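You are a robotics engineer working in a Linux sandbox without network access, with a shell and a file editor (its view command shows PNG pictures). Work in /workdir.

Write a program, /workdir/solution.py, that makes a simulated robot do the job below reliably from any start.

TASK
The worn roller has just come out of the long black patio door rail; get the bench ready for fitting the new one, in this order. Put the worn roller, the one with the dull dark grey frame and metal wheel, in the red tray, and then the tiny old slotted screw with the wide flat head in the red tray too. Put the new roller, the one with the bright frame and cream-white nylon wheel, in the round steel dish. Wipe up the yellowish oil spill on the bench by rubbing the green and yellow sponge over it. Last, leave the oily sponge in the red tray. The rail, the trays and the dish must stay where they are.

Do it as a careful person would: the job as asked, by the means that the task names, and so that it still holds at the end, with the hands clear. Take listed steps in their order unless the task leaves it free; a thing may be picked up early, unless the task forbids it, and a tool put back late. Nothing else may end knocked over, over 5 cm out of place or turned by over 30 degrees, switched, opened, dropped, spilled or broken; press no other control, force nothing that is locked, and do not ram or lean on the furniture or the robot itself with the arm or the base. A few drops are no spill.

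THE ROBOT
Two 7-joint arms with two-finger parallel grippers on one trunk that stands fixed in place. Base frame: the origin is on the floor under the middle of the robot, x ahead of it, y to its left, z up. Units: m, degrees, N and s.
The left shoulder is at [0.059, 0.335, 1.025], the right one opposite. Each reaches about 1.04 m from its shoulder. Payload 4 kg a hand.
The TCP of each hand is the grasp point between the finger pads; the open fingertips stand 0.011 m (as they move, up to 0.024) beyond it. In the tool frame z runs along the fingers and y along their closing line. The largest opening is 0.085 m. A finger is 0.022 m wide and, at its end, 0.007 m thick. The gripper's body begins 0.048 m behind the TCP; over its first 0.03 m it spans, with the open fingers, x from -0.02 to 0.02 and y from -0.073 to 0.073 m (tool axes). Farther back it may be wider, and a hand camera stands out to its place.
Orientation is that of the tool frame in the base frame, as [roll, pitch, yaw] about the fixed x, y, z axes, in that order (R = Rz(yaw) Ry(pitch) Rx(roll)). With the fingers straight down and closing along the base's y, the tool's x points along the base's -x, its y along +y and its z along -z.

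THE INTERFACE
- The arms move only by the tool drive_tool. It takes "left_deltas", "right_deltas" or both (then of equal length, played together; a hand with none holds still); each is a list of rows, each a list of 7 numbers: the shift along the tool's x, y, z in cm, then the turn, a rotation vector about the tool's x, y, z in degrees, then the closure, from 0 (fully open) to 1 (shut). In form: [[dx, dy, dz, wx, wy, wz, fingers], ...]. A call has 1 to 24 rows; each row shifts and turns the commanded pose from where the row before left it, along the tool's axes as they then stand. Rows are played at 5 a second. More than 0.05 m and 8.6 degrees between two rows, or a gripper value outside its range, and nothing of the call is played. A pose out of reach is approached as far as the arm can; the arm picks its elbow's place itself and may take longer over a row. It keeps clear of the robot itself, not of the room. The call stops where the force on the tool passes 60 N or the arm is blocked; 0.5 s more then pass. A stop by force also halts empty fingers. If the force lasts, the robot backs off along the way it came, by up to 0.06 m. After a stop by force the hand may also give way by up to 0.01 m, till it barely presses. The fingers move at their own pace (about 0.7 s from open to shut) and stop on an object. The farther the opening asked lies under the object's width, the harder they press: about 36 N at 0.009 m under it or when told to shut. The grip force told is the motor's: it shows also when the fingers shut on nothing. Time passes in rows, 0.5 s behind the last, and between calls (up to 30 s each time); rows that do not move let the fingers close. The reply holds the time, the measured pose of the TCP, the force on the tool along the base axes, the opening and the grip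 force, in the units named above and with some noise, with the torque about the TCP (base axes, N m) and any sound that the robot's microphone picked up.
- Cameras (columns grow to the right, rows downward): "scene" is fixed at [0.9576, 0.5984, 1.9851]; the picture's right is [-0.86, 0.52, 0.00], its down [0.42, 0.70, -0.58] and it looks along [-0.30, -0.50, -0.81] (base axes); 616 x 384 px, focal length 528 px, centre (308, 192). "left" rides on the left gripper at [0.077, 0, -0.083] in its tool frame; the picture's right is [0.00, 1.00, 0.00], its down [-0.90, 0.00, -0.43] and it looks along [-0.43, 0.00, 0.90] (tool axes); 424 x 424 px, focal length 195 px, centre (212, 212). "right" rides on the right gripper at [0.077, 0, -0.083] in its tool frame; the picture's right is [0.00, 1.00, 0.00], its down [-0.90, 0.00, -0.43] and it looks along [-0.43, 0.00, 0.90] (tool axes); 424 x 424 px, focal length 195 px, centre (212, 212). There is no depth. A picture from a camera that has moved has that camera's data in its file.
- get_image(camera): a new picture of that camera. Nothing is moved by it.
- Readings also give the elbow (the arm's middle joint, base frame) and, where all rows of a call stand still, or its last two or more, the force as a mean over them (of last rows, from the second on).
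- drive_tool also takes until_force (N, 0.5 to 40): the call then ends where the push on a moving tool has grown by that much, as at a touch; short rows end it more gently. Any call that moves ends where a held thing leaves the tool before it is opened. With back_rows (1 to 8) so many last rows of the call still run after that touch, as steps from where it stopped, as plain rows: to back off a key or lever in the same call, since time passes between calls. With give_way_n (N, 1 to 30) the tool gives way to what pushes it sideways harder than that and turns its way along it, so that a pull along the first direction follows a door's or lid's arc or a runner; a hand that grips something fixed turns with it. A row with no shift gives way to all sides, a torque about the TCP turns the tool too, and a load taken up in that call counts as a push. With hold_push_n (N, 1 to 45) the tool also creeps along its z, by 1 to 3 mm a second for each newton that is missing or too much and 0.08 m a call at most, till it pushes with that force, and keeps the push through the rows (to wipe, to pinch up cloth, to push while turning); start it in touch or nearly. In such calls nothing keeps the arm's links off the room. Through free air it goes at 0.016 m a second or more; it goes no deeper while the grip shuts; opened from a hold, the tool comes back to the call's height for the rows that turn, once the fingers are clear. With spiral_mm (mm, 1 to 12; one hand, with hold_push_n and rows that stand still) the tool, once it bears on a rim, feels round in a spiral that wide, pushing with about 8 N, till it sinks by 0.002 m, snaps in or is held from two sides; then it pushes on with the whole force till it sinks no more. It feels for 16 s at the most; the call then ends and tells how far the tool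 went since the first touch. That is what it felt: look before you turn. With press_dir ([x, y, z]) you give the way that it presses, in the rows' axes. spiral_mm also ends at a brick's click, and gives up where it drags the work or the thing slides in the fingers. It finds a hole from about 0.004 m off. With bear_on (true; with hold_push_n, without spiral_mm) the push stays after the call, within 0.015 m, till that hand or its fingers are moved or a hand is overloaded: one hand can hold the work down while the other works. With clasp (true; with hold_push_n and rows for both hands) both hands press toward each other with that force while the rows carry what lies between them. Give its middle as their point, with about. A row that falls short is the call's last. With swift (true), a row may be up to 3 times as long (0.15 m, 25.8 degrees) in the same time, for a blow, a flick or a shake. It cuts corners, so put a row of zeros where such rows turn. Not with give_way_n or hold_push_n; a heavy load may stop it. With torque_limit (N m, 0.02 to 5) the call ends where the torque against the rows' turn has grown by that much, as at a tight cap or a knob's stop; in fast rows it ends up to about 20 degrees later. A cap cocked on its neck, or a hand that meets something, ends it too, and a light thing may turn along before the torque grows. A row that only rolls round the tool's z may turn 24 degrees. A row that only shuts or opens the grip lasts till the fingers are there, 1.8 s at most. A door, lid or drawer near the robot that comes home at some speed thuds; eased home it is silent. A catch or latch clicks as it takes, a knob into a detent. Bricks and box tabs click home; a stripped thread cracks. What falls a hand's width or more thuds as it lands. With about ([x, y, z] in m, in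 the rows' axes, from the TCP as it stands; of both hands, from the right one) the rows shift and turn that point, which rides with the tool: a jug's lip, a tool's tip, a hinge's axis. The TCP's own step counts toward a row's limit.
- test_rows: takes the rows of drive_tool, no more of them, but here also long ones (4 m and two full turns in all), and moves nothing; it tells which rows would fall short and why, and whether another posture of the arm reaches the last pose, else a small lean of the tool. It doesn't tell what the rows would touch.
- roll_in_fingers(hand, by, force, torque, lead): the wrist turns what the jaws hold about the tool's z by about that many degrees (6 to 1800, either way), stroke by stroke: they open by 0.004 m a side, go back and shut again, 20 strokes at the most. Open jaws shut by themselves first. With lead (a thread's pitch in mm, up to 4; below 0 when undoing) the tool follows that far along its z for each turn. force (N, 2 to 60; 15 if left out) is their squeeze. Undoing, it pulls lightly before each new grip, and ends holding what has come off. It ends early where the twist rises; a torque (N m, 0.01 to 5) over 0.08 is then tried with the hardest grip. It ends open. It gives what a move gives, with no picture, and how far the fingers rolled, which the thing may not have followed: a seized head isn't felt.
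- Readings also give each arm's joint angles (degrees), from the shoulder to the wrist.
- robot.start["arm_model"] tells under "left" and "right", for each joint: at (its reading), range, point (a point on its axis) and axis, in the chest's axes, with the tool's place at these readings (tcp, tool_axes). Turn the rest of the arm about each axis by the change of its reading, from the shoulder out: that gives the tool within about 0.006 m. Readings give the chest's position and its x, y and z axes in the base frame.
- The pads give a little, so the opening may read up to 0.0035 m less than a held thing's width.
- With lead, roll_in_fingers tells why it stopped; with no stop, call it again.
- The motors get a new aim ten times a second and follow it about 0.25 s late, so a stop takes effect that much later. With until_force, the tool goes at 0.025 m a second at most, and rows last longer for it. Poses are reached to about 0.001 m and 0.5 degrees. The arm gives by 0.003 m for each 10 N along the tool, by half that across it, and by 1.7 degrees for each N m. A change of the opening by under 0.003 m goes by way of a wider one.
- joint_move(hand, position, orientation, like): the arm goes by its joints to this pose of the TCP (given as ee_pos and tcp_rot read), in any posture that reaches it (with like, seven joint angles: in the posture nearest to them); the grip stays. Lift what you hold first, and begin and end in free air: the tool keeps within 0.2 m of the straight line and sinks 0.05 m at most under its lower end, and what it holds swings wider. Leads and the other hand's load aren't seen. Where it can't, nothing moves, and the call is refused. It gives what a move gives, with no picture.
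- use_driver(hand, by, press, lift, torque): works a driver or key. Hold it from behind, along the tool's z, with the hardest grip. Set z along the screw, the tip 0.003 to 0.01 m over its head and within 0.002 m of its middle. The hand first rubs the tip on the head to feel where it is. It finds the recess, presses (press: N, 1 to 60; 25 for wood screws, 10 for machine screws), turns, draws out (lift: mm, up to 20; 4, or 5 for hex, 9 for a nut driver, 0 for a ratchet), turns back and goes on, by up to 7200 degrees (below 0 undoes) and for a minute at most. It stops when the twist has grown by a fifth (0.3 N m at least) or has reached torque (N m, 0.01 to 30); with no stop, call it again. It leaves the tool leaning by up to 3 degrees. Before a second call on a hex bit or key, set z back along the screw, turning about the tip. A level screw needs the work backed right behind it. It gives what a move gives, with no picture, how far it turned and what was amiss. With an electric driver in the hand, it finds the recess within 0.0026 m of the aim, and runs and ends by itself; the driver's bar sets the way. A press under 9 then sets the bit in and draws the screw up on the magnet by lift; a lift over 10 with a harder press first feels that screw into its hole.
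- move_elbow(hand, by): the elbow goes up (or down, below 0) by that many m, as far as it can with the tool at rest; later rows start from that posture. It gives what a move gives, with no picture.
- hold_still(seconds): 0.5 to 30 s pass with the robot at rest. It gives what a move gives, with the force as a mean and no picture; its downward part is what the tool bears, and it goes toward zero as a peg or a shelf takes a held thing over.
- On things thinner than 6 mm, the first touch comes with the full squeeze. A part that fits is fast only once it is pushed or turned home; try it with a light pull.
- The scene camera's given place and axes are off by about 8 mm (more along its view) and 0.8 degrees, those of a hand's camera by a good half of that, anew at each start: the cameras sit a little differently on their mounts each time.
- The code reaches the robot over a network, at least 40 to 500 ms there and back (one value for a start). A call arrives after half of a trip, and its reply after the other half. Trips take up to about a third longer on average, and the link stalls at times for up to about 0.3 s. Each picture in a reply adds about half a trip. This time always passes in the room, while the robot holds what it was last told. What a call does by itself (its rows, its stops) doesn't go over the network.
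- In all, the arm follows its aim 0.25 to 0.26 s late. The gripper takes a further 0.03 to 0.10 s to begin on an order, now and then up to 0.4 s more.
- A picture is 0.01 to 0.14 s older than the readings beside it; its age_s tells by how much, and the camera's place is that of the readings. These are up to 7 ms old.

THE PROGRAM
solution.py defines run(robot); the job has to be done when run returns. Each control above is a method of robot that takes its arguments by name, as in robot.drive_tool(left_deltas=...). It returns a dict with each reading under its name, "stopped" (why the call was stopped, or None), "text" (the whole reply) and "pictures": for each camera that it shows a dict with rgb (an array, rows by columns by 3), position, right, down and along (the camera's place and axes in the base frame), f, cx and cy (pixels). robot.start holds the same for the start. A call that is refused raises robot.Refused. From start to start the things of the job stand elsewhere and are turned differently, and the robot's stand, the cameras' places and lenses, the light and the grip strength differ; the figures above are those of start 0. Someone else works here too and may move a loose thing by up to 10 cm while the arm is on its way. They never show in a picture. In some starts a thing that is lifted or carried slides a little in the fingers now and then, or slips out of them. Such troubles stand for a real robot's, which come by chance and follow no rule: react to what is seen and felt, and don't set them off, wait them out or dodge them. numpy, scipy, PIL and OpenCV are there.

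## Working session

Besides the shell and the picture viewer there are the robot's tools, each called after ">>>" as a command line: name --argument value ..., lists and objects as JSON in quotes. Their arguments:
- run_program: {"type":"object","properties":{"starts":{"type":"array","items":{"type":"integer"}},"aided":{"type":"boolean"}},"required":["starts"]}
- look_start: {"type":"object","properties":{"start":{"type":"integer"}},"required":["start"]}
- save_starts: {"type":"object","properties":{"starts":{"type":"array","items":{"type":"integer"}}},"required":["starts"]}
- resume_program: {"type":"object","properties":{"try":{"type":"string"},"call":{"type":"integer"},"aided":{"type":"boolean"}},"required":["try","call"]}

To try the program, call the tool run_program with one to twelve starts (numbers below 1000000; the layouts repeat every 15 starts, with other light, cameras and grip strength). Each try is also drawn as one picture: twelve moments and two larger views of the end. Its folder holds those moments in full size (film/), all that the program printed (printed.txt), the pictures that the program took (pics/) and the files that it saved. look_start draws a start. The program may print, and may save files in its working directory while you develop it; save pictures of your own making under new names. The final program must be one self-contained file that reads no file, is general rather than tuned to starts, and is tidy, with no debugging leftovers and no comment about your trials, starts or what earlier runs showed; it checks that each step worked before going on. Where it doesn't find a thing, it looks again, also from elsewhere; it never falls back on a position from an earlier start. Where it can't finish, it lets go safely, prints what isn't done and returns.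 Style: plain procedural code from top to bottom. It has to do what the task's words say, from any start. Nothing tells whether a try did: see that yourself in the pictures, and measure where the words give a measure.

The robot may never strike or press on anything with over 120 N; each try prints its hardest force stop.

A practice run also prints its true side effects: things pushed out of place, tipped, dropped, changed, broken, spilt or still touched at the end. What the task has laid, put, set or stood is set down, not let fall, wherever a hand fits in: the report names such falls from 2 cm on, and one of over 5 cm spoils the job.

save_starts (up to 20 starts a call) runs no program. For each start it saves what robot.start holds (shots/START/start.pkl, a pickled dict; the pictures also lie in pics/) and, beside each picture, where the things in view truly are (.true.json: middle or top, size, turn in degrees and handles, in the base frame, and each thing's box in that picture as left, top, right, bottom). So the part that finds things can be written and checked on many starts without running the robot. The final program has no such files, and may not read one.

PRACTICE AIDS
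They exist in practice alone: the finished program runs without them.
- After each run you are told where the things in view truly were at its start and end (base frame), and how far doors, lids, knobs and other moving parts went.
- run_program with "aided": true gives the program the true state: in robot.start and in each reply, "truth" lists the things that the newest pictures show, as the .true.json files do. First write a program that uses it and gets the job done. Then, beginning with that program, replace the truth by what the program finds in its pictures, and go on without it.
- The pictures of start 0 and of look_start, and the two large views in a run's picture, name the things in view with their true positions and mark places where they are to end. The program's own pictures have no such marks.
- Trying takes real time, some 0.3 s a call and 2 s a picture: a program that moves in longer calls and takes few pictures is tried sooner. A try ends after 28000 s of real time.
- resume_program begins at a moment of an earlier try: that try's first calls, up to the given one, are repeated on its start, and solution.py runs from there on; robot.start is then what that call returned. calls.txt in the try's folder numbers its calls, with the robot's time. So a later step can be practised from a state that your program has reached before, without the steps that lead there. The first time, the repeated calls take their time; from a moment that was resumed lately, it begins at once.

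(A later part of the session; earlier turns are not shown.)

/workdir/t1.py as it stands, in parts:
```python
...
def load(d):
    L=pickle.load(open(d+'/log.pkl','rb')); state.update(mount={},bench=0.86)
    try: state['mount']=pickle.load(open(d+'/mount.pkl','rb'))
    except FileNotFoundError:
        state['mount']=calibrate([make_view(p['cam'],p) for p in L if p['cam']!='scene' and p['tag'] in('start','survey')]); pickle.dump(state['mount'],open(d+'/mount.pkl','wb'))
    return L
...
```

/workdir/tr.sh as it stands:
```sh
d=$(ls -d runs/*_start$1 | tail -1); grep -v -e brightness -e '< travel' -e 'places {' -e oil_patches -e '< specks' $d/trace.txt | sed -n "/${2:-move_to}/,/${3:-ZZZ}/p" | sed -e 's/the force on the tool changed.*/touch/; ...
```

>>> run_program --starts '[130,133,135,136,137,138,139,140,141,142]' --aided true

```text
start 130: the program ran to its end; ended at 351 s after 140 calls; force stops 0; side effects: none; picture: runs/028_start130/film.png
truly, at the start (base frame, m): worn door roller middle [0.568, 0.083, 0.918], turned -70.0 degrees; red scrap tray middle [0.78, 0.17, 0.875], turned -90.0 degrees; old slotted screw middle [0.586, -0.149, 0.868], turned -101.0 degrees; new nylon roller middle [0.822, -0.104, 0.867], turned -160.0 degrees; parts dish middle [0.584, -0.263, 0.882], turned -164.0 degrees; sponge middle [0.932, -0.079, 0.876]; worn wheel at the rail's vice end middle [0.552, 0.099, 0.918], turned to 0.0 degrees (shut 0.0, open 360.0); deck board offcut middle [0.588, 0.234, 0.872], turned -90.0 degrees; driver chuck middle [0.553, -0.429, 0.885], turned to -0.0 degrees (shut 0.0, open 360.0); torque collar middle [0.551, -0.456, 0.885], turned to 80.0 degrees (shut 0.0, open 240.0); direction switch middle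 [0.519, -0.506, 0.885], slid to 0.014 (shut 0.0, open 0.014); driver trigger middle [0.589, -0.494, 0.885], slid to -0.0 (shut 0.0, open 0.008); cordless driver middle [0.599, -0.52, 0.885], turned 86.0 degrees; patio door rail middle [0.579, 0.47, 0.898], turned -90.0 degrees
truly, at the end (base frame, m): worn door roller middle [0.769, 0.146, 0.871], turned -1.0 degrees; red scrap tray middle [0.78, 0.17, 0.875], turned -90.0 degrees; old slotted screw middle [0.816, 0.151, 0.872], turned -41.0 degrees; new nylon roller middle [0.582, -0.27, 0.871], turned -165.0 degrees; parts dish middle [0.584, -0.263, 0.882], turned -164.0 degrees; sponge middle [0.785, 0.194, 0.88]; direction switch middle [0.519, -0.506, 0.885], slid to 0.014 (shut 0.0, open 0.014); torque collar middle [0.551, -0.456, 0.885], turned to 80.0 degrees (shut 0.0, open 240.0); driver chuck middle [0.553, -0.429, 0.885], turned to -0.0 degrees (shut 0.0, open 360.0); patio door rail middle [0.579, 0.47, 0.898], turned -90.0 degrees; cordless driver middle [0.599, -0.52, 0.885], turned 86.0 degrees; driver trigger middle [0.589, -0.494, 0.885], slid to -0.0 (shut 0.0, open 0.008); nylon roller wheel middle [0.599, -0.255, 0.871], turned to 0.1 degrees (shut 0.0, open 360.0); deck board offcut middle [0.588, 0.234, 0.872], turned -90.0 degrees
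truly, parts that move: worn wheel at the rail's vice end turns from 0 (shut) to 360 (open) degrees: 0 at the start, 0 to 2.7 on the way, 2.7 at the end; driver chuck turns from 0 (shut) to 360 (open) degrees: -0 at the start, -0 to -0 on the way, -0 at the end; torque collar turns from 0 (shut) to 240 (open) degrees: 80 at the start, 80 to 80 on the way, 80 at the end; direction switch slides from 0 (shut) to 14 (open) mm: 14 at the start, 14 to 14 on the way, 14 at the end; driver trigger slides from 0 (shut) to 8 (open) mm: -0 at the start, -0 to -0 on the way, -0 at the end; nylon roller wheel turns from 0 (shut) to 360 (open) degrees: -0 at the start, -1.1 to 0.1 on the way, 0.1 at the end; orange front battery latch turns from 0 (shut) to 7 (open) degrees: -0 at the start, -0 to -0 on the way, -0 at the end; pliers handle turns from 0 (shut) to 26 (open) degrees: 11 at the start, 11 to 11 on the way, 11 at the end
The job is done.

start 133: the program ran to its end; ended at 790 s after 387 calls; force stops 0; side effects: none; picture: runs/028_start133/film.png
truly, at the start (base frame, m): worn door roller middle [0.468, 0.083, 0.918], turned -70.0 degrees; red scrap tray middle [0.68, 0.17, 0.875], turned -90.0 degrees; new nylon roller middle [0.766, -0.104, 0.867], turned 102.0 degrees; parts dish middle [0.482, -0.257, 0.882], turned -159.0 degrees; sponge middle [0.83, 0.163, 0.876]; worn wheel at the rail's vice end middle [0.452, 0.099, 0.918], turned to 0.0 degrees (shut 0.0, open 360.0); deck board offcut middle [0.488, 0.234, 0.872], turned -90.0 degrees; driver chuck middle [0.453, -0.429, 0.885], turned to -0.0 degrees (shut 0.0, open 360.0); torque collar middle [0.451, -0.456, 0.885], turned to 80.0 degrees (shut 0.0, open 240.0); driver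 trigger middle [0.489, -0.494, 0.885], slid to -0.0 (shut 0.0, open 0.008); direction switch middle [0.419, -0.506, 0.885], slid to 0.014 (shut 0.0, open 0.014); cordless driver middle [0.499, -0.52, 0.885], turned 86.0 degrees; nylon roller wheel middle [0.78, -0.123, 0.867], turned to -0.0 degrees (shut 0.0, open 360.0); patio door rail middle [0.479, 0.47, 0.898], turned -90.0 degrees
truly, at the end (base frame, m): worn door roller middle [0.681, 0.129, 0.871], turned -45.0 degrees; red scrap tray middle [0.68, 0.171, 0.875], turned -90.0 degrees; old slotted screw middle [0.71, 0.154, 0.868], turned 48.0 degrees; new nylon roller middle [0.475, -0.257, 0.871], turned 90.0 degrees; parts dish middle [0.482, -0.257, 0.882], turned -159.0 degrees; sponge middle [0.681, 0.195, 0.88]; direction switch middle [0.419, -0.506, 0.885], slid to 0.014 (shut 0.0, open 0.014); patio door rail middle [0.479, 0.47, 0.898], turned -90.0 degrees; torque collar middle [0.451, -0.456, 0.885], turned to 80.0 degrees (shut 0.0, open 240.0); driver chuck middle [0.453, -0.429, 0.885], turned to -0.0 degrees (shut 0.0, open 360.0); cordless driver middle [0.499, -0.52, 0.885], turned 86.0 degrees; driver trigger middle [0.489, -0.494, 0.885], slid to -0.0 (shut 0.0, open 0.008); nylon roller wheel middle [0.485, -0.278, 0.871], turned to 0.3 degrees (shut 0.0, open 360.0); orange front battery latch middle [0.593, -0.498, 0.885], turned to -0.0 degrees (shut 0.0, open 7.0); orange-latched battery middle [0.583, -0.526, 0.885], turned 86.0 degrees; deck board offcut middle [0.488, 0.234, 0.872], turned -90.0 degrees
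truly, parts that move: worn wheel at the rail's vice end turns from 0 (shut) to 360 (open) degrees: 0 at the start, 0 to 2.1 on the way, 2.1 at the end; driver chuck turns from 0 (shut) to 360 (open) degrees: -0 at the start, -0 to -0 on the way, -0 at the end; torque collar turns from 0 (shut) to 240 (open) degrees: 80 at the start, 80 to 80 on the way, 80 at the end; driver trigger slides from 0 (shut) to 8 (open) mm: -0 at the start, -0 to -0 on the way, -0 at the end; direction switch slides from 0 (shut) to 14 (open) mm: 14 at the start, 14 to 14 on the way, 14 at the end; nylon roller wheel turns from 0 (shut) to 360 (open) degrees: -0 at the start, -2.3 to 0.3 on the way, 0.3 at the end; orange front battery latch turns from 0 (shut) to 7 (open) degrees: -0 at the start, -0 to -0 on the way, -0 at the end; pliers handle turns from 0 (shut) to 26 (open) degrees: 11 at the start, 11 to 11 on the way, 11 at the end
The job is done.

start 135: the program ran to its end; ended at 322 s after 145 calls; force stops 0; side effects: none; picture: runs/028_start135/film.png
truly, at the start (base frame, m): worn door roller middle [0.518, 0.133, 0.918], turned -70.0 degrees; red scrap tray middle [0.73, 0.22, 0.875], turned -90.0 degrees; old slotted screw middle [0.737, -0.081, 0.868], turned -77.0 degrees; new nylon roller middle [0.809, -0.09, 0.867], turned 63.0 degrees; parts dish middle [0.526, -0.133, 0.882], turned 87.0 degrees; sponge middle [0.77, 0.07, 0.876]; worn wheel at the rail's vice end middle [0.502, 0.149, 0.918], turned to 0.0 degrees (shut 0.0, open 360.0); deck board offcut middle [0.538, 0.284, 0.872], turned -90.0 degrees; driver chuck middle [0.503, -0.379, 0.885], turned to -0.0 degrees (shut 0.0, open 360.0); torque collar middle [0.501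, -0.406, 0.885], turned to 80.0 degrees (shut 0.0, open 240.0); direction switch middle [0.469, -0.456, 0.885], slid to 0.014 (shut 0.0, open 0.014); driver trigger middle [0.539, -0.444, 0.885], slid to -0.0 (shut 0.0, open 0.008); cordless driver middle [0.549, -0.47, 0.885], turned 86.0 degrees; patio door rail middle [0.529, 0.52, 0.898], turned -90.0 degrees; orange front battery latch middle [0.643, -0.448, 0.885], turned to -0.0 degrees (shut 0.0, open 7.0); orange-latched battery middle [0.633, -0.476, 0.885], turned 86.0 degrees
truly, at the end (base frame, m): worn door roller middle [0.719, 0.198, 0.871], turned 0.0 degrees; red scrap tray middle [0.73, 0.221, 0.875], turned -89.0 degrees; old slotted screw middle [0.767, 0.202, 0.872], turned -45.0 degrees; new nylon roller middle [0.529, -0.127, 0.871], turned 29.0 degrees; parts dish middle [0.526, -0.133, 0.882], turned 87.0 degrees; sponge middle [0.73, 0.246, 0.88]; direction switch middle [0.469, -0.456, 0.885], slid to 0.014 (shut 0.0, open 0.014); torque collar middle [0.501, -0.406, 0.885], turned to 80.0 degrees (shut 0.0, open 240.0); patio door rail middle [0.529, 0.52, 0.898], turned -90.0 degrees; driver chuck middle [0.503, -0.379, 0.885], turned to -0.0 degrees (shut 0.0, open 360.0); cordless driver middle [0.549, -0.47, 0.885], turned 86.0 degrees; driver trigger middle [0.539, -0.444, 0.885], slid to -0.0 (shut 0.0, open 0.008); deck board offcut middle [0.538, 0.284, 0.872], turned -90.0 degrees
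truly, parts that move: worn wheel at the rail's vice end turns from 0 (shut) to 360 (open) degrees: 0 at the start, 0 to 2.1 on the way, 2.1 at the end; driver chuck turns from 0 (shut) to 360 (open) degrees: -0 at the start, -0 to -0 on the way, -0 at the end; torque collar turns from 0 (shut) to 240 (open) degrees: 80 at the start, 80 to 80 on the way, 80 at the end; direction switch slides from 0 (shut) to 14 (open) mm: 14 at the start, 14 to 14 on the way, 14 at the end; driver trigger slides from 0 (shut) to 8 (open) mm: -0 at the start, -0 to -0 on the way, -0 at the end; orange front battery latch turns from 0 (shut) to 7 (open) degrees: -0 at the start, -0 to -0 on the way, -0 at the end; nylon roller wheel turns from 0 (shut) to 360 (open) degrees: -0 at the start, -0 to 4.2 on the way, 4.2 at the end; pliers handle turns from 0 (shut) to 26 (open) degrees: 11 at the start, 11 to 11 on the way, 11 at the end
The job is done.

start 136: the program ran to its end; ended at 326 s after 145 calls; force stops 0; side effects: none; picture: runs/028_start136/film.png
truly, at the start (base frame, m): worn door roller middle [0.308, 0.495, 0.918], turned -25.0 degrees; red scrap tray middle [0.396, 0.707, 0.875], turned -45.0 degrees; old slotted screw middle [0.32, 0.665, 0.868], turned -155.0 degrees; new nylon roller middle [0.768, 0.678, 0.867], turned -18.0 degrees; parts dish middle [0.532, 0.271, 0.882], turned -179.0 degrees; sponge middle [0.53, 0.629, 0.876]; worn wheel at the rail's vice end middle [0.285, 0.496, 0.918], turned to 0.0 degrees (shut 0.0, open 360.0); deck board offcut middle [0.215, 0.617, 0.872], turned -45.0 degrees; driver chuck middle [0.659, 0.124, 0.885], turned to -0.0 degrees (shut 0.0, open 360.0); torque collar middle [0.677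, 0.103, 0.885], turned to 80.0 degrees (shut 0.0, open 240.0); direction switch middle [0.69, 0.045, 0.885], slid to 0.014 (shut 0.0, open 0.014); driver trigger middle [0.73, 0.103, 0.885], slid to -0.0 (shut 0.0, open 0.008); cordless driver middle [0.755, 0.091, 0.885], turned 131.0 degrees
truly, at the end (base frame, m): worn door roller middle [0.419, 0.685, 0.871], turned 15.0 degrees; red scrap tray middle [0.396, 0.707, 0.875], turned -45.0 degrees; new nylon roller middle [0.545, 0.278, 0.871], turned -1.0 degrees; parts dish middle [0.532, 0.271, 0.882], turned -179.0 degrees; sponge middle [0.379, 0.729, 0.88]; deck board offcut middle [0.215, 0.617, 0.872], turned -45.0 degrees; worn wheel at the rail's vice end middle [0.401, 0.671, 0.871], turned to 1.4 degrees (shut 0.0, open 360.0); nylon roller wheel middle [0.524, 0.269, 0.871], turned to 0.4 degrees (shut 0.0, open 360.0)
truly, parts that move: worn wheel at the rail's vice end turns from 0 (shut) to 360 (open) degrees: 0 at the start, 0 to 1.4 on the way, 1.4 at the end; driver chuck turns from 0 (shut) to 360 (open) degrees: -0 at the start, -0 to -0 on the way, -0 at the end; torque collar turns from 0 (shut) to 240 (open) degrees: 80 at the start, 80 to 80 on the way, 80 at the end; direction switch slides from 0 (shut) to 14 (open) mm: 14 at the start, 14 to 14 on the way, 14 at the end; driver trigger slides from 0 (shut) to 8 (open) mm: -0 at the start, -0 to -0 on the way, -0 at the end; orange front battery latch turns from 0 (shut) to 7 (open) degrees: -0 at the start, -0 to -0 on the way, -0 at the end; pliers handle turns from 0 (shut) to 26 (open) degrees: 11 at the start, 11 to 11 on the way, 11 at the end; nylon roller wheel turns from 0 (shut) to 360 (open) degrees: -0 at the start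, -0.3 to 0.6 on the way, 0.4 at the end
The job is done.

start 137: the program ran to its end; ended at 321 s after 145 calls; force stops 0; side effects: none; picture: runs/028_start137/film.png
truly, at the start (base frame, m): worn door roller middle [0.518, 0.083, 0.918], turned -70.0 degrees; red scrap tray middle [0.73, 0.17, 0.875], turned -90.0 degrees; new nylon roller middle [0.732, -0.133, 0.867], turned -56.0 degrees; parts dish middle [0.51, -0.243, 0.882], turned -167.0 degrees; sponge middle [0.847, -0.142, 0.876]; worn wheel at the rail's vice end middle [0.502, 0.099, 0.918], turned to 0.0 degrees (shut 0.0, open 360.0); deck board offcut middle [0.538, 0.234, 0.872], turned -90.0 degrees; driver chuck middle [0.503, -0.429, 0.885], turned to -0.0 degrees (shut 0.0, open 360.0); patio door rail middle [0.529, 0.47, 0.898], turned -90.0 degrees; torque collar middle [0.501, -0.456, 0.885], turned to 80.0 degrees (shut 0.0, open 240.0); direction switch middle [0.469, -0.506, 0.885], slid to 0.014 (shut 0.0, open 0.014); driver trigger middle [0.539, -0.494, 0.885], slid to -0.0 (shut 0.0, open 0.008); nylon roller wheel middle [0.713, -0.121, 0.867], turned to -0.0 degrees (shut 0.0, open 360.0); cordless driver middle [0.549, -0.52, 0.885], turned 86.0 degrees
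truly, at the end (base frame, m): worn door roller middle [0.719, 0.144, 0.871], turned -1.0 degrees; red scrap tray middle [0.73, 0.17, 0.875], turned -90.0 degrees; new nylon roller middle [0.514, -0.237, 0.871], turned 15.0 degrees; parts dish middle [0.51, -0.243, 0.882], turned -167.0 degrees; sponge middle [0.732, 0.193, 0.88]; direction switch middle [0.469, -0.506, 0.885], slid to 0.014 (shut 0.0, open 0.014); torque collar middle [0.501, -0.456, 0.885], turned to 80.0 degrees (shut 0.0, open 240.0); patio door rail middle [0.529, 0.47, 0.898], turned -90.0 degrees; driver chuck middle [0.503, -0.429, 0.885], turned to -0.0 degrees (shut 0.0, open 360.0); cordless driver middle [0.549, -0.52, 0.885], turned 86.0 degrees; driver trigger middle [0.539, -0.494, 0.885], slid to -0.0 (shut 0.0, open 0.008); nylon roller wheel middle [0.496, -0.251, 0.871], turned to -0.5 degrees (shut 0.0, open 360.0); orange front battery latch middle [0.643, -0.498, 0.885], turned to -0.0 degrees (shut 0.0, open 7.0); orange-latched battery middle [0.633, -0.526, 0.885], turned 86.0 degrees; deck board offcut middle [0.538, 0.234, 0.872], turned -90.0 degrees
truly, parts that move: worn wheel at the rail's vice end turns from 0 (shut) to 360 (open) degrees: 0 at the start, 0 to 1.6 on the way, 1.6 at the end; driver chuck turns from 0 (shut) to 360 (open) degrees: -0 at the start, -0 to -0 on the way, -0 at the end; torque collar turns from 0 (shut) to 240 (open) degrees: 80 at the start, 80 to 80 on the way, 80 at the end; direction switch slides from 0 (shut) to 14 (open) mm: 14 at the start, 14 to 14 on the way, 14 at the end; driver trigger slides from 0 (shut) to 8 (open) mm: -0 at the start, -0 to -0 on the way, -0 at the end; nylon roller wheel turns from 0 (shut) to 360 (open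) degrees: -0 at the start, -1.1 to -0 on the way, -0.5 at the end; orange front battery latch turns from 0 (shut) to 7 (open) degrees: -0 at the start, -0 to -0 on the way, -0 at the end; pliers handle turns from 0 (shut) to 26 (open) degrees: 11 at the start, 11 to 11 on the way, 11 at the end
The job is done.

start 138: the program ran to its end; ended at 316 s after 146 calls; force stops 0; side effects: none; picture: runs/028_start138/film.png
truly, at the start (base frame, m): worn door roller middle [0.518, 0.083, 0.918], turned -70.0 degrees; red scrap tray middle [0.73, 0.17, 0.875], turned -90.0 degrees; old slotted screw middle [0.562, 0.016, 0.868], turned 0.0 degrees; new nylon roller middle [0.592, -0.17, 0.867], turned -60.0 degrees; parts dish middle [0.58, -0.338, 0.882], turned -19.0 degrees; sponge middle [0.77, 0.02, 0.876]; worn wheel at the rail's vice end middle [0.502, 0.099, 0.918], turned to 0.0 degrees (shut 0.0, open 360.0); nylon roller wheel middle [0.574, -0.157, 0.867], turned to -0.0 degrees (shut 0.0, open 360.0); driver chuck middle [0.503, -0.428, 0.885], turned to -0.0 degrees (shut 0.0, open 360.0); deck board offcut middle [0.538, 0.234, 0.872], turned -90.0 degrees; torque collar middle [0.502, -0.456, 0.885], turned to 80.0 degrees (shut 0.0, open 240.0); direction switch middle [0.469, -0.506, 0.885], slid to 0.014 (shut 0.0, open 0.014); driver trigger middle [0.539, -0.494, 0.885], slid to -0.0 (shut 0.0, open 0.008); cordless driver middle [0.549, -0.52, 0.885], turned 86.0 degrees
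truly, at the end (base frame, m): worn door roller middle [0.731, 0.129, 0.871], turned -43.0 degrees; red scrap tray middle [0.728, 0.176, 0.875], turned -87.0 degrees; old slotted screw middle [0.763, 0.113, 0.872], turned 133.0 degrees; new nylon roller middle [0.586, -0.331, 0.871], turned 0.0 degrees; parts dish middle [0.58, -0.338, 0.882], turned -19.0 degrees; sponge middle [0.729, 0.192, 0.88]; direction switch middle [0.469, -0.506, 0.885], slid to 0.014 (shut 0.0, open 0.014); torque collar middle [0.502, -0.456, 0.885], turned to 80.0 degrees (shut 0.0, open 240.0); patio door rail middle [0.529, 0.47, 0.898], turned -90.0 degrees; driver chuck middle [0.503, -0.428, 0.885], turned to -0.0 degrees (shut 0.0, open 360.0); cordless driver middle [0.549, -0.52, 0.885], turned 86.0 degrees; driver trigger middle [0.539, -0.494, 0.885], slid to -0.0 (shut 0.0, open 0.008); nylon roller wheel middle [0.565, -0.341, 0.871], turned to 0.8 degrees (shut 0.0, open 360.0); orange front battery latch middle [0.643, -0.498, 0.885], turned to -0.0 degrees (shut 0.0, open 7.0); orange-latched battery middle [0.633, -0.526, 0.885], turned 86.0 degrees; deck board offcut middle [0.538, 0.234, 0.872], turned -90.0 degrees
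truly, parts that move: worn wheel at the rail's vice end turns from 0 (shut) to 360 (open) degrees: 0 at the start, 0 to 2 on the way, 2 at the end; nylon roller wheel turns from 0 (shut) to 360 (open) degrees: -0 at the start, -0 to 0.8 on the way, 0.8 at the end; driver chuck turns from 0 (shut) to 360 (open) degrees: -0 at the start, -0 to -0 on the way, -0 at the end; torque collar turns from 0 (shut) to 240 (open) degrees: 80 at the start, 80 to 80 on the way, 80 at the end; direction switch slides from 0 (shut) to 14 (open) mm: 14 at the start, 14 to 14 on the way, 14 at the end; driver trigger slides from 0 (shut) to 8 (open) mm: -0 at the start, -0 to -0 on the way, -0 at the end; orange front battery latch turns from 0 (shut) to 7 (open) degrees: -0 at the start, -0 to -0 on the way, -0 at the end; pliers handle turns from 0 (shut) to 26 (open) degrees: 11 at the start, 11 to 11 on the way, 11 at the end
The job is done.

start 139: the program ran to its end; ended at 386 s after 164 calls; force stops 0; side effects: none; picture: runs/028_start139/film.png
truly, at the start (base frame, m): worn door roller middle [0.468, 0.083, 0.918], turned -70.0 degrees; red scrap tray middle [0.68, 0.17, 0.875], turned -90.0 degrees; old slotted screw middle [0.452, -0.176, 0.868], turned -177.0 degrees; new nylon roller middle [0.927, -0.079, 0.867], turned 150.0 degrees; parts dish middle [0.495, -0.289, 0.882], turned 102.0 degrees; sponge middle [0.726, -0.108, 0.876]; worn wheel at the rail's vice end middle [0.452, 0.099, 0.918], turned to 0.0 degrees (shut 0.0, open 360.0); driver chuck middle [0.453, -0.429, 0.885], turned to -0.0 degrees (shut 0.0, open 360.0); deck board offcut middle [0.488, 0.234, 0.872], turned -90.0 degrees; torque collar middle [0.451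, -0.456, 0.885], turned to 80.0 degrees (shut 0.0, open 240.0); driver trigger middle [0.489, -0.494, 0.885], slid to -0.0 (shut 0.0, open 0.008); direction switch middle [0.419, -0.506, 0.885], slid to 0.014 (shut 0.0, open 0.014); cordless driver middle [0.499, -0.52, 0.885], turned 86.0 degrees; orange front battery latch middle [0.593, -0.498, 0.885], turned to -0.0 degrees (shut 0.0, open 7.0); orange-latched battery middle [0.583, -0.526, 0.885], turned 86.0 degrees; patio door rail middle [0.479, 0.47, 0.898], turned -90.0 degrees
truly, at the end (base frame, m): worn door roller middle [0.681, 0.132, 0.871], turned -45.0 degrees; red scrap tray middle [0.68, 0.17, 0.875], turned -89.0 degrees; old slotted screw middle [0.716, 0.155, 0.872], turned -65.0 degrees; new nylon roller middle [0.492, -0.3, 0.871], turned -135.0 degrees; parts dish middle [0.495, -0.289, 0.882], turned 102.0 degrees; sponge middle [0.68, 0.195, 0.88]; direction switch middle [0.419, -0.506, 0.885], slid to 0.014 (shut 0.0, open 0.014); patio door rail middle [0.479, 0.47, 0.898], turned -90.0 degrees; torque collar middle [0.451, -0.456, 0.885], turned to 80.0 degrees (shut 0.0, open 240.0); driver chuck middle [0.453, -0.429, 0.885], turned to -0.0 degrees (shut 0.0, open 360.0); cordless driver middle [0.499, -0.52, 0.885], turned 86.0 degrees; driver trigger middle [0.489, -0.494, 0.885], slid to -0.0 (shut 0.0, open 0.008); orange front battery latch middle [0.593, -0.498, 0.885], turned to -0.0 degrees (shut 0.0, open 7.0); orange-latched battery middle [0.583, -0.526, 0.885], turned 86.0 degrees; nylon roller wheel middle [0.5, -0.278, 0.871], turned to -7.0 degrees (shut 0.0, open 360.0); deck board offcut middle [0.488, 0.234, 0.872], turned -90.0 degrees
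truly, parts that move: worn wheel at the rail's vice end turns from 0 (shut) to 360 (open) degrees: 0 at the start, 0 to 2.4 on the way, 2.4 at the end; driver chuck turns from 0 (shut) to 360 (open) degrees: -0 at the start, -0 to -0 on the way, -0 at the end; torque collar turns from 0 (shut) to 240 (open) degrees: 80 at the start, 80 to 80 on the way, 80 at the end; driver trigger slides from 0 (shut) to 8 (open) mm: -0 at the start, -0 to -0 on the way, -0 at the end; direction switch slides from 0 (shut) to 14 (open) mm: 14 at the start, 14 to 14 on the way, 14 at the end; orange front battery latch turns from 0 (shut) to 7 (open) degrees: -0 at the start, -0 to -0 on the way, -0 at the end; nylon roller wheel turns from 0 (shut) to 360 (open) degrees: -0 at the start, -7.3 to -0 on the way, -7 at the end; pliers handle turns from 0 (shut) to 26 (open) degrees: 11 at the start, 11 to 11 on the way, 11 at the end
The job is done.

start 140: the program ran to its end; ended at 301 s after 143 calls; force stops 0; side effects: none; picture: runs/028_start140/film.png
truly, at the start (base frame, m): worn door roller middle [0.518, 0.083, 0.918], turned -70.0 degrees; red scrap tray middle [0.73, 0.17, 0.875], turned -90.0 degrees; old slotted screw middle [0.511, -0.137, 0.868], turned 152.0 degrees; new nylon roller middle [0.874, -0.165, 0.867], turned -8.0 degrees; parts dish middle [0.585, -0.323, 0.882], turned -93.0 degrees; sponge middle [0.623, -0.157, 0.876]; worn wheel at the rail's vice end middle [0.502, 0.099, 0.918], turned to 0.0 degrees (shut 0.0, open 360.0); deck board offcut middle [0.538, 0.234, 0.872], turned -90.0 degrees; driver chuck middle [0.503, -0.428, 0.885], turned to -0.0 degrees (shut 0.0, open 360.0); torque collar middle [0.502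, -0.456, 0.885], turned to 80.0 degrees (shut 0.0, open 240.0); direction switch middle [0.469, -0.506, 0.885], slid to 0.014 (shut 0.0, open 0.014); patio door rail middle [0.529, 0.47, 0.898], turned -90.0 degrees; driver trigger middle [0.539, -0.494, 0.885], slid to -0.0 (shut 0.0, open 0.008); cordless driver middle [0.549, -0.52, 0.885], turned 86.0 degrees; orange front battery latch middle [0.643, -0.498, 0.885], turned to -0.0 degrees (shut 0.0, open 7.0)
truly, at the end (base frame, m): worn door roller middle [0.712, 0.147, 0.871], turned -16.0 degrees; red scrap tray middle [0.728, 0.172, 0.875], turned -89.0 degrees; old slotted screw middle [0.766, 0.13, 0.868], turned -165.0 degrees; new nylon roller middle [0.598, -0.317, 0.871], turned -1.0 degrees; parts dish middle [0.585, -0.323, 0.882], turned -93.0 degrees; sponge middle [0.729, 0.197, 0.886]; direction switch middle [0.469, -0.506, 0.885], slid to 0.014 (shut 0.0, open 0.014); torque collar middle [0.502, -0.456, 0.885], turned to 80.0 degrees (shut 0.0, open 240.0); patio door rail middle [0.529, 0.47, 0.898], turned -90.0 degrees; driver chuck middle [0.503, -0.428, 0.885], turned to -0.0 degrees (shut 0.0, open 360.0); cordless driver middle [0.549, -0.52, 0.885], turned 86.0 degrees; driver trigger middle [0.539, -0.494, 0.885], slid to -0.0 (shut 0.0, open 0.008); nylon roller wheel middle [0.577, -0.326, 0.871], turned to 2.1 degrees (shut 0.0, open 360.0); orange front battery latch middle [0.643, -0.498, 0.885], turned to -0.0 degrees (shut 0.0, open 7.0); orange-latched battery middle [0.633, -0.526, 0.885], turned 86.0 degrees; deck board offcut middle [0.538, 0.234, 0.872], turned -90.0 degrees
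truly, parts that move: worn wheel at the rail's vice end turns from 0 (shut) to 360 (open) degrees: 0 at the start, 0 to 7.3 on the way, 7.3 at the end; driver chuck turns from 0 (shut) to 360 (open) degrees: -0 at the start, -0 to -0 on the way, -0 at the end; torque collar turns from 0 (shut) to 240 (open) degrees: 80 at the start, 80 to 80 on the way, 80 at the end; direction switch slides from 0 (shut) to 14 (open) mm: 14 at the start, 14 to 14 on the way, 14 at the end; driver trigger slides from 0 (shut) to 8 (open) mm: -0 at the start, -0 to -0 on the way, -0 at the end; orange front battery latch turns from 0 (shut) to 7 (open) degrees: -0 at the start, -0 to -0 on the way, -0 at the end; nylon roller wheel turns from 0 (shut) to 360 (open) degrees: -0 at the start, -0 to 2.1 on the way, 2.1 at the end; pliers handle turns from 0 (shut) to 26 (open) degrees: 11 at the start, 11 to 11 on the way, 11 at the end
The job is done.

start 141: the program ran to its end; ended at 612 s after 271 calls; force stops 0; side effects: none; picture: runs/028_start141/film.png
truly, at the start (base frame, m): worn door roller middle [0.468, 0.133, 0.918], turned -70.0 degrees; red scrap tray middle [0.68, 0.22, 0.875], turned -90.0 degrees; new nylon roller middle [0.739, -0.071, 0.867], turned -140.0 degrees; parts dish middle [0.488, -0.228, 0.882], turned -139.0 degrees; sponge middle [0.84, 0.222, 0.876]; worn wheel at the rail's vice end middle [0.452, 0.149, 0.918], turned to 0.0 degrees (shut 0.0, open 360.0); deck board offcut middle [0.488, 0.284, 0.872], turned -90.0 degrees; driver chuck middle [0.453, -0.379, 0.885], turned to -0.0 degrees (shut 0.0, open 360.0); torque collar middle [0.451, -0.406, 0.885], turned to 80.0 degrees (shut 0.0, open 240.0); direction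 switch middle [0.419, -0.456, 0.885], slid to 0.014 (shut 0.0, open 0.014)
truly, at the end (base frame, m): worn door roller middle [0.681, 0.177, 0.871], turned -45.0 degrees; red scrap tray middle [0.68, 0.22, 0.875], turned -90.0 degrees; new nylon roller middle [0.484, -0.234, 0.871], turned -165.0 degrees; parts dish middle [0.488, -0.228, 0.882], turned -139.0 degrees; sponge middle [0.681, 0.243, 0.88]; direction switch middle [0.419, -0.456, 0.885], slid to 0.014 (shut 0.0, open 0.014); patio door rail middle [0.479, 0.52, 0.898], turned -90.0 degrees; torque collar middle [0.451, -0.406, 0.885], turned to 80.0 degrees (shut 0.0, open 240.0); cordless driver middle [0.499, -0.47, 0.885], turned 86.0 degrees; driver chuck middle [0.453, -0.379, 0.885], turned to -0.0 degrees (shut 0.0, open 360.0); driver trigger middle [0.489, -0.444, 0.885], slid to -0.0 (shut 0.0, open 0.008); deck board offcut middle [0.488, 0.284, 0.872], turned -90.0 degrees; orange-latched battery middle [0.583, -0.476, 0.885], turned 86.0 degrees; orange front battery latch middle [0.593, -0.448, 0.885], turned to -0.0 degrees (shut 0.0, open 7.0); nylon roller wheel middle [0.502, -0.219, 0.871], turned to 1.2 degrees (shut 0.0, open 360.0)
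truly, parts that move: worn wheel at the rail's vice end turns from 0 (shut) to 360 (open) degrees: 0 at the start, 0 to 2.5 on the way, 2.5 at the end; driver chuck turns from 0 (shut) to 360 (open) degrees: -0 at the start, -0 to -0 on the way, -0 at the end; torque collar turns from 0 (shut) to 240 (open) degrees: 80 at the start, 80 to 80 on the way, 80 at the end; direction switch slides from 0 (shut) to 14 (open) mm: 14 at the start, 14 to 14 on the way, 14 at the end; driver trigger slides from 0 (shut) to 8 (open) mm: -0 at the start, -0 to -0 on the way, -0 at the end; orange front battery latch turns from 0 (shut) to 7 (open) degrees: -0 at the start, -0 to -0 on the way, -0 at the end; nylon roller wheel turns from 0 (shut) to 360 (open) degrees: -0 at the start, -0 to 1.9 on the way, 1.2 at the end; pliers handle turns from 0 (shut) to 26 (open) degrees: 11 at the start, 11 to 11 on the way, 11 at the end
The job is done.

start 142: the program ran to its end; ended at 332 s after 153 calls; force stops 0; side effects: none; picture: runs/028_start142/film.png
truly, at the start (base frame, m): worn door roller middle [0.518, 0.083, 0.918], turned -70.0 degrees; red scrap tray middle [0.73, 0.17, 0.875], turned -90.0 degrees; old slotted screw middle [0.545, 0.039, 0.868], turned 61.0 degrees; new nylon roller middle [0.82, -0.082, 0.867], turned 26.0 degrees; parts dish middle [0.572, -0.268, 0.882], turned -66.0 degrees; sponge middle [0.909, 0.195, 0.876]; worn wheel at the rail's vice end middle [0.502, 0.099, 0.918], turned to 0.0 degrees (shut 0.0, open 360.0); deck board offcut middle [0.538, 0.234, 0.872], turned -90.0 degrees; driver chuck middle [0.503, -0.429, 0.885], turned to -0.0 degrees (shut 0.0, open 360.0); torque collar middle [0.501,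 -0.456, 0.885], turned to 80.0 degrees (shut 0.0, open 240.0); direction switch middle [0.469, -0.506, 0.885], slid to 0.014 (shut 0.0, open 0.014); driver trigger middle [0.539, -0.494, 0.885], slid to -0.0 (shut 0.0, open 0.008); patio door rail middle [0.529, 0.47, 0.898], turned -90.0 degrees; cordless driver middle [0.549, -0.52, 0.885], turned 86.0 degrees; orange front battery latch middle [0.643, -0.498, 0.885], turned to -0.0 degrees (shut 0.0, open 7.0)
truly, at the end (base frame, m): worn door roller middle [0.72, 0.149, 0.871], turned -1.0 degrees; red scrap tray middle [0.73, 0.17, 0.875], turned -90.0 degrees; old slotted screw middle [0.763, 0.153, 0.872], turned -44.0 degrees; new nylon roller middle [0.579, -0.261, 0.871], turned -1.0 degrees; parts dish middle [0.572, -0.268, 0.882], turned -66.0 degrees; sponge middle [0.732, 0.198, 0.88]; direction switch middle [0.469, -0.506, 0.885], slid to 0.014 (shut 0.0, open 0.014); patio door rail middle [0.529, 0.47, 0.898], turned -90.0 degrees; torque collar middle [0.501, -0.456, 0.885], turned to 80.0 degrees (shut 0.0, open 240.0); driver chuck middle [0.503, -0.429, 0.885], turned to -0.0 degrees (shut 0.0, open 360.0); cordless driver middle [0.549, -0.52, 0.885], turned 86.0 degrees; driver trigger middle [0.539, -0.494, 0.885], slid to -0.0 (shut 0.0, open 0.008); orange front battery latch middle [0.643, -0.498, 0.885], turned to -0.0 degrees (shut 0.0, open 7.0); nylon roller wheel middle [0.558, -0.271, 0.871], turned to 1.8 degrees (shut 0.0, open 360.0); orange-latched battery middle [0.633, -0.526, 0.885], turned 86.0 degrees; deck board offcut middle [0.538, 0.234, 0.872], turned -90.0 degrees
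truly, parts that move: worn wheel at the rail's vice end turns from 0 (shut) to 360 (open) degrees: 0 at the start, 0 to 3.3 on the way, 3.3 at the end; driver chuck turns from 0 (shut) to 360 (open) degrees: -0 at the start, -0 to -0 on the way, -0 at the end; torque collar turns from 0 (shut) to 240 (open) degrees: 80 at the start, 80 to 80 on the way, 80 at the end; direction switch slides from 0 (shut) to 14 (open) mm: 14 at the start, 14 to 14 on the way, 14 at the end; driver trigger slides from 0 (shut) to 8 (open) mm: -0 at the start, -0 to -0 on the way, -0 at the end; orange front battery latch turns from 0 (shut) to 7 (open) degrees: -0 at the start, -0 to -0 on the way, -0 at the end; nylon roller wheel turns from 0 (shut) to 360 (open) degrees: -0 at the start, -0 to 1.8 on the way, 1.8 at the end; pliers handle turns from 0 (shut) to 26 (open) degrees: 11 at the start, 11 to 11 on the way, 11 at the end
The job is done.
```

```bash
cd /workdir; python ev.py 028 | cut -c1-300; cat > fin.py <<'E'
import sys,glob,re,pickle,numpy as np
for d in sorted(sum((glob.glob(f'/workdir/runs/{a}*') for a in sys.argv[1:]),[]),key=lambda d:[int(x) for x in re.findall(r'\d+',d)]):
    last={}
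    for p in pickle.load(open(d+'/dbg.pkl','rb'))['pics']:
        for t in p['truth'] or []: last[t['name']]=(p['n'],t)
    tr=last['red scrap tray'][1]; a=np.radians(tr['turn'] if 'turn' in tr else tr['yaw']); R=np.array([[np.cos(a),-np.sin(a)],[np.sin(a),np.cos(a)]])
    o=[]
    for n in('worn door roller','old slotted screw','sponge'):
        k,t=last[n]; c=np.array(t['centre']); o.append(f"{n.split()[-1]}@v{k} {np.round((c[:2]-tr['centre'][:2])@R*1000)} z{c[2]:.3f}")
    print(d.split('/')[-1],*o, 'lastpic',p['n'])
E
python - <<'E'
import pickle
p=pickle.load(open('/workdir/runs/028_start138/dbg.pkl','rb'))['pics'][-1]
print(p['truth'][0]); print([t['name'] for t in p['truth']])
E
```

```text
028_start130 identify_screw|rub  ##  
028_start133 identify_screw|identify_screw|sweep_under_rail|search screw|sweep_under_rail|search screw|sweep_under_rail|search screw|rub  ##  screwdriver@v54:3 screwdriver@v79:2
028_start135 identify_screw|rub  ##  rivet@v27:2
028_start136 identify_screw|rub|rub  ##  
028_start137 identify_screw|rub  ##  
028_start138 identify_screw|rub  ##  tray@v27:6 rivet@v27:8
028_start139 identify_screw|relay|rub  ##  
028_start140 identify_screw|rub  ##  tray@v20:4 rivet@v20:7 tray@v29:2 rivet@v29:23
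028_start141 identify_screw|sweep_under_rail|search screw|sweep_under_rail|search screw|sweep_under_rail|search screw|rub  ##  
028_start142 identify_screw|drag sponge|rub  ##  
{'name': 'worn door roller', 'centre': [0.731, 0.129, 0.871], 'size': [0.056, 0.029, 0.013], 'yaw': -43.0, 'tilt': 0, 'foot_top_z': [0.864, 0.877]}
['worn door roller', 'red scrap tray', 'old slotted screw', 'new nylon roller', 'parts dish', 'sponge', 'nylon roller wheel', 'driver chuck', 'torque collar', 'orange front battery latch', 'driver trigger', 'orange-latched battery', 'cordless driver', 'flat screwdriver', 'patio door rail', 'deck board offcut']
```

```bash
cd /workdir; python fin.py 028; sh tr.sh 138 'move_to screw' 'move_to new' | tail -32; echo; sh tr.sh 140 'deliver red' 'identify' | head -24
```

```text
028_start130 roller@v33 [ 24. -11.] z0.871 screw@v33 [19. 36.] z0.872 sponge@v33 [-24.   5.] z0.880 lastpic 33
028_start133 roller@v98 [42.  1.] z0.871 screw@v98 [17. 30.] z0.868 sponge@v98 [-24.   1.] z0.880 lastpic 98
028_start135 roller@v33 [ 23. -11.] z0.871 screw@v33 [20. 37.] z0.872 sponge@v33 [-25.   0.] z0.880 lastpic 33
028_start136 roller@v34 [32.  1.] z0.871 screw@v34 [18. 41.] z0.872 sponge@v34 [-28.   4.] z0.880 lastpic 34
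028_start137 roller@v33 [ 26. -11.] z0.871 screw@v31 [19. 39.] z0.872 sponge@v33 [-23.   2.] z0.880 lastpic 33
028_start138 roller@v33 [47.  1.] z0.871 screw@v33 [65. 32.] z0.872 sponge@v33 [-16.   2.] z0.880 lastpic 33
028_start139 roller@v36 [38.  0.] z0.871 screw@v36 [16. 36.] z0.872 sponge@v36 [-25.   0.] z0.880 lastpic 36
028_start140 roller@v33 [ 25. -16.] z0.871 screw@v33 [43. 37.] z0.868 sponge@v33 [-25.   1.] z0.886 lastpic 33
028_start141 roller@v48 [43.  1.] z0.871 screw@v46 [19. 30.] z0.868 sponge@v48 [-23.   1.] z0.880 lastpic 48
028_start142 roller@v35 [ 21. -10.] z0.871 screw@v35 [17. 33.] z0.872 sponge@v35 [-28.   2.] z0.880 lastpic 35
 #73 pic v19 left
 < spot red tray [v19] [0.73 0.1685 0.8595] 0.008 => {at=[0.728 0.1695 0.8595] score=0.619 yaw=90} 
 < spot blue tray [v19] [0.8847 0.005 0.8595] 0.008 => None 
 < spot blue tray [v19] [0.8847 0.005 0.8595] 0.12 => None 
 < spot sponge [v19] [0.7691 0.0214 0.8595] 0.008 => None 
 < spot sponge [v19] [0.7691 0.0214 0.8595] 0.12 => None 
 < spot worn roller [v19] [0.729 0.123 0.8635] 0.008 => {at=[0.7292 0.1229 0.8635] score=0.4962 yaw=-46.49} 
 < spot red tray [v19] [0.73 0.1685 0.8595] 0.012 => {at=[0.728 0.1695 0.8595] score=0.619 yaw=90} 
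 < check_container => None (6.7s)
 > set_down [ 0.7641 0.1507 0.8903 359.9135 10.4 ]
 #74 left 10 t 181.7 [0.7616, 0.1488, 0.9371] F [-0.7, -1.2, -0.1] w 0.0114 g 33.1 
 #75 left 1 uf=6 t 182.5 [0.7656, 0.1521, 0.9345] F [0.0, -0.1, 0.2] w 0.0114 g 32.3 
 #76 left 1 uf=6 t 183.3 [0.7643, 0.1504, 0.9355] F [-1.1, 0.7, -0.3] w 0.0114 g 32.9 
 #77 left 7 uf=4 t 185.3 [0.7635, 0.1517, 0.901] F [-0.5, -0.1, 0.0] w 0.0114 g 32.7 
 #78 left 8 uf=3 t 187.5 [0.7633, 0.1495, 0.8904] F [0.0, 0.4, 0.2] w 0.0114 g 32.8  row 8 : touch
 #79 left 5 t 189.3 [0.7632, 0.1496, 0.8902] F [0.0, 0.3, 0.2] w 0.0196 g 0.1 
 #80 left 6 t 191.1 [0.762, 0.1489, 0.9507] F [-0.5, 0.5, -0.8] w 0.0196 g 0.0 
 < set_down => None (22.1s)
 < deliver => None (29.3s)
 > look_after screw
 #81 left 3 t 192.9 [0.762, 0.149, 0.9507] F [-0.7, 0.0, -0.5] w 0.0853 g 0.0 
 #82 pic v20 left
 < spot red tray [v20] [0.73 0.1685 0.8595] 0.008 => {at=[0.7312 0.1695 0.8595] score=0.4629 yaw=89.98} 
 < spot blue tray [v20] [0.8847 0.005 0.8595] 0.008 => {at=[0.8837 0.0115 0.8595] score=0.3438 yaw=0.009444} 
 < spot blue tray [v20] [0.8847 0.005 0.8595] 0.12 => {at=[0.8837 0.0115 0.8595] score=0.3438 yaw=0.009444} 
 < spot sponge [v20] [0.7691 0.0214 0.8595] 0.008 => {at=[0.7703 0.0229 0.8595] score=0.3743 yaw=88.33} 
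 < spot sponge [v20] [0.7691 0.0214 0.8595] 0.12 => {at=[0.7703 0.0229 0.8595] score=0.3743 yaw=88.33} 
 < spot worn roller [v20] [0.729 0.123 0.8635] 0.008 => {at=[0.73 0.1228 0.8635] score=0.485 yaw=-45.13} 
 < spot screw [v20] [0.7671 0.1493 0.8636] 0.035 => {at=[0.7665 0.1496 0.8635] score=0.6422 yaw=59.9} 
 < look_after => None (3.6s)
< move_to => None (73.0s)
> move_to new roller dish

 > deliver red tray
 > check_container red tray
 #43 left 10 t 117.3 [0.7064, 0.2463, 0.9602] F [0.0, 0.5, -0.5] w 0.0419 g 36.8 
 #44 pic v13 left
 < spot red tray [v13] [0.7317 0.1693 0.8596] 0.008 => {at=[0.7297 0.1683 0.8596] score=0.5036 yaw=90} 
 < spot blue tray [v13] [0.8837 0.0058 0.8596] 0.008 => None 
 < spot blue tray [v13] [0.8837 0.0058 0.8596] 0.12 => None 
 < spot red tray [v13] [0.7317 0.1693 0.8596] 0.012 => {at=[0.7297 0.1683 0.8596] score=0.5036 yaw=90} 
 < check_container => None (7.1s)
 > set_down [ 0.6968 0.1407 0.8898 360.0053 4. ]
 #45 left 11 t 120.9 [0.6956, 0.1389, 0.9349] F [-0.3, 0.2, -1.4] w 0.0412 g 36.9 
 #46 left 1 uf=6 t 121.7 [0.697, 0.1413, 0.934] F [0.9, 0.4, -1.1] w 0.0412 g 36.9 
 #47 left 7 uf=4 t 123.6 [0.6961, 0.14, 0.9026] F [0.3, 0.4, -2.3] w 0.0412 g 37.0 
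 #48 left 9 uf=3 t 125.7 [0.6969, 0.1409, 0.8929] F [-1.0, -0.3, 0.6] w 0.0412 g 37.4  row 8 : touch
 #49 left 5 t 127.8 [0.6968, 0.1409, 0.8927] F [-0.5, -0.1, -1.5] w 0.0468 g 0.0 
 #50 left 6 t 129.5 [0.6963, 0.1412, 0.9537] F [0.8, 0.9, 0.1] w 0.0468 g 0.0 
 < set_down => None (23.2s)
 < deliver => None (33.4s)
 > look_after worn roller
 #51 left 3 t 131.1 [0.6963, 0.1412, 0.9533] F [0.3, 0.7, -0.4] w 0.0847 g 0.0 
 #52 pic v14 left
 < spot red tray [v14] [0.7317 0.1693 0.8596] 0.008 => {at=[0.7297 0.1703 0.8596] score=0.7692 yaw=89.99} 
 < spot blue tray [v14] [0.8837 0.0058 0.8596] 0.008 => None 
 < spot blue tray [v14] [0.8837 0.0058 0.8596] 0.12 => None 
```

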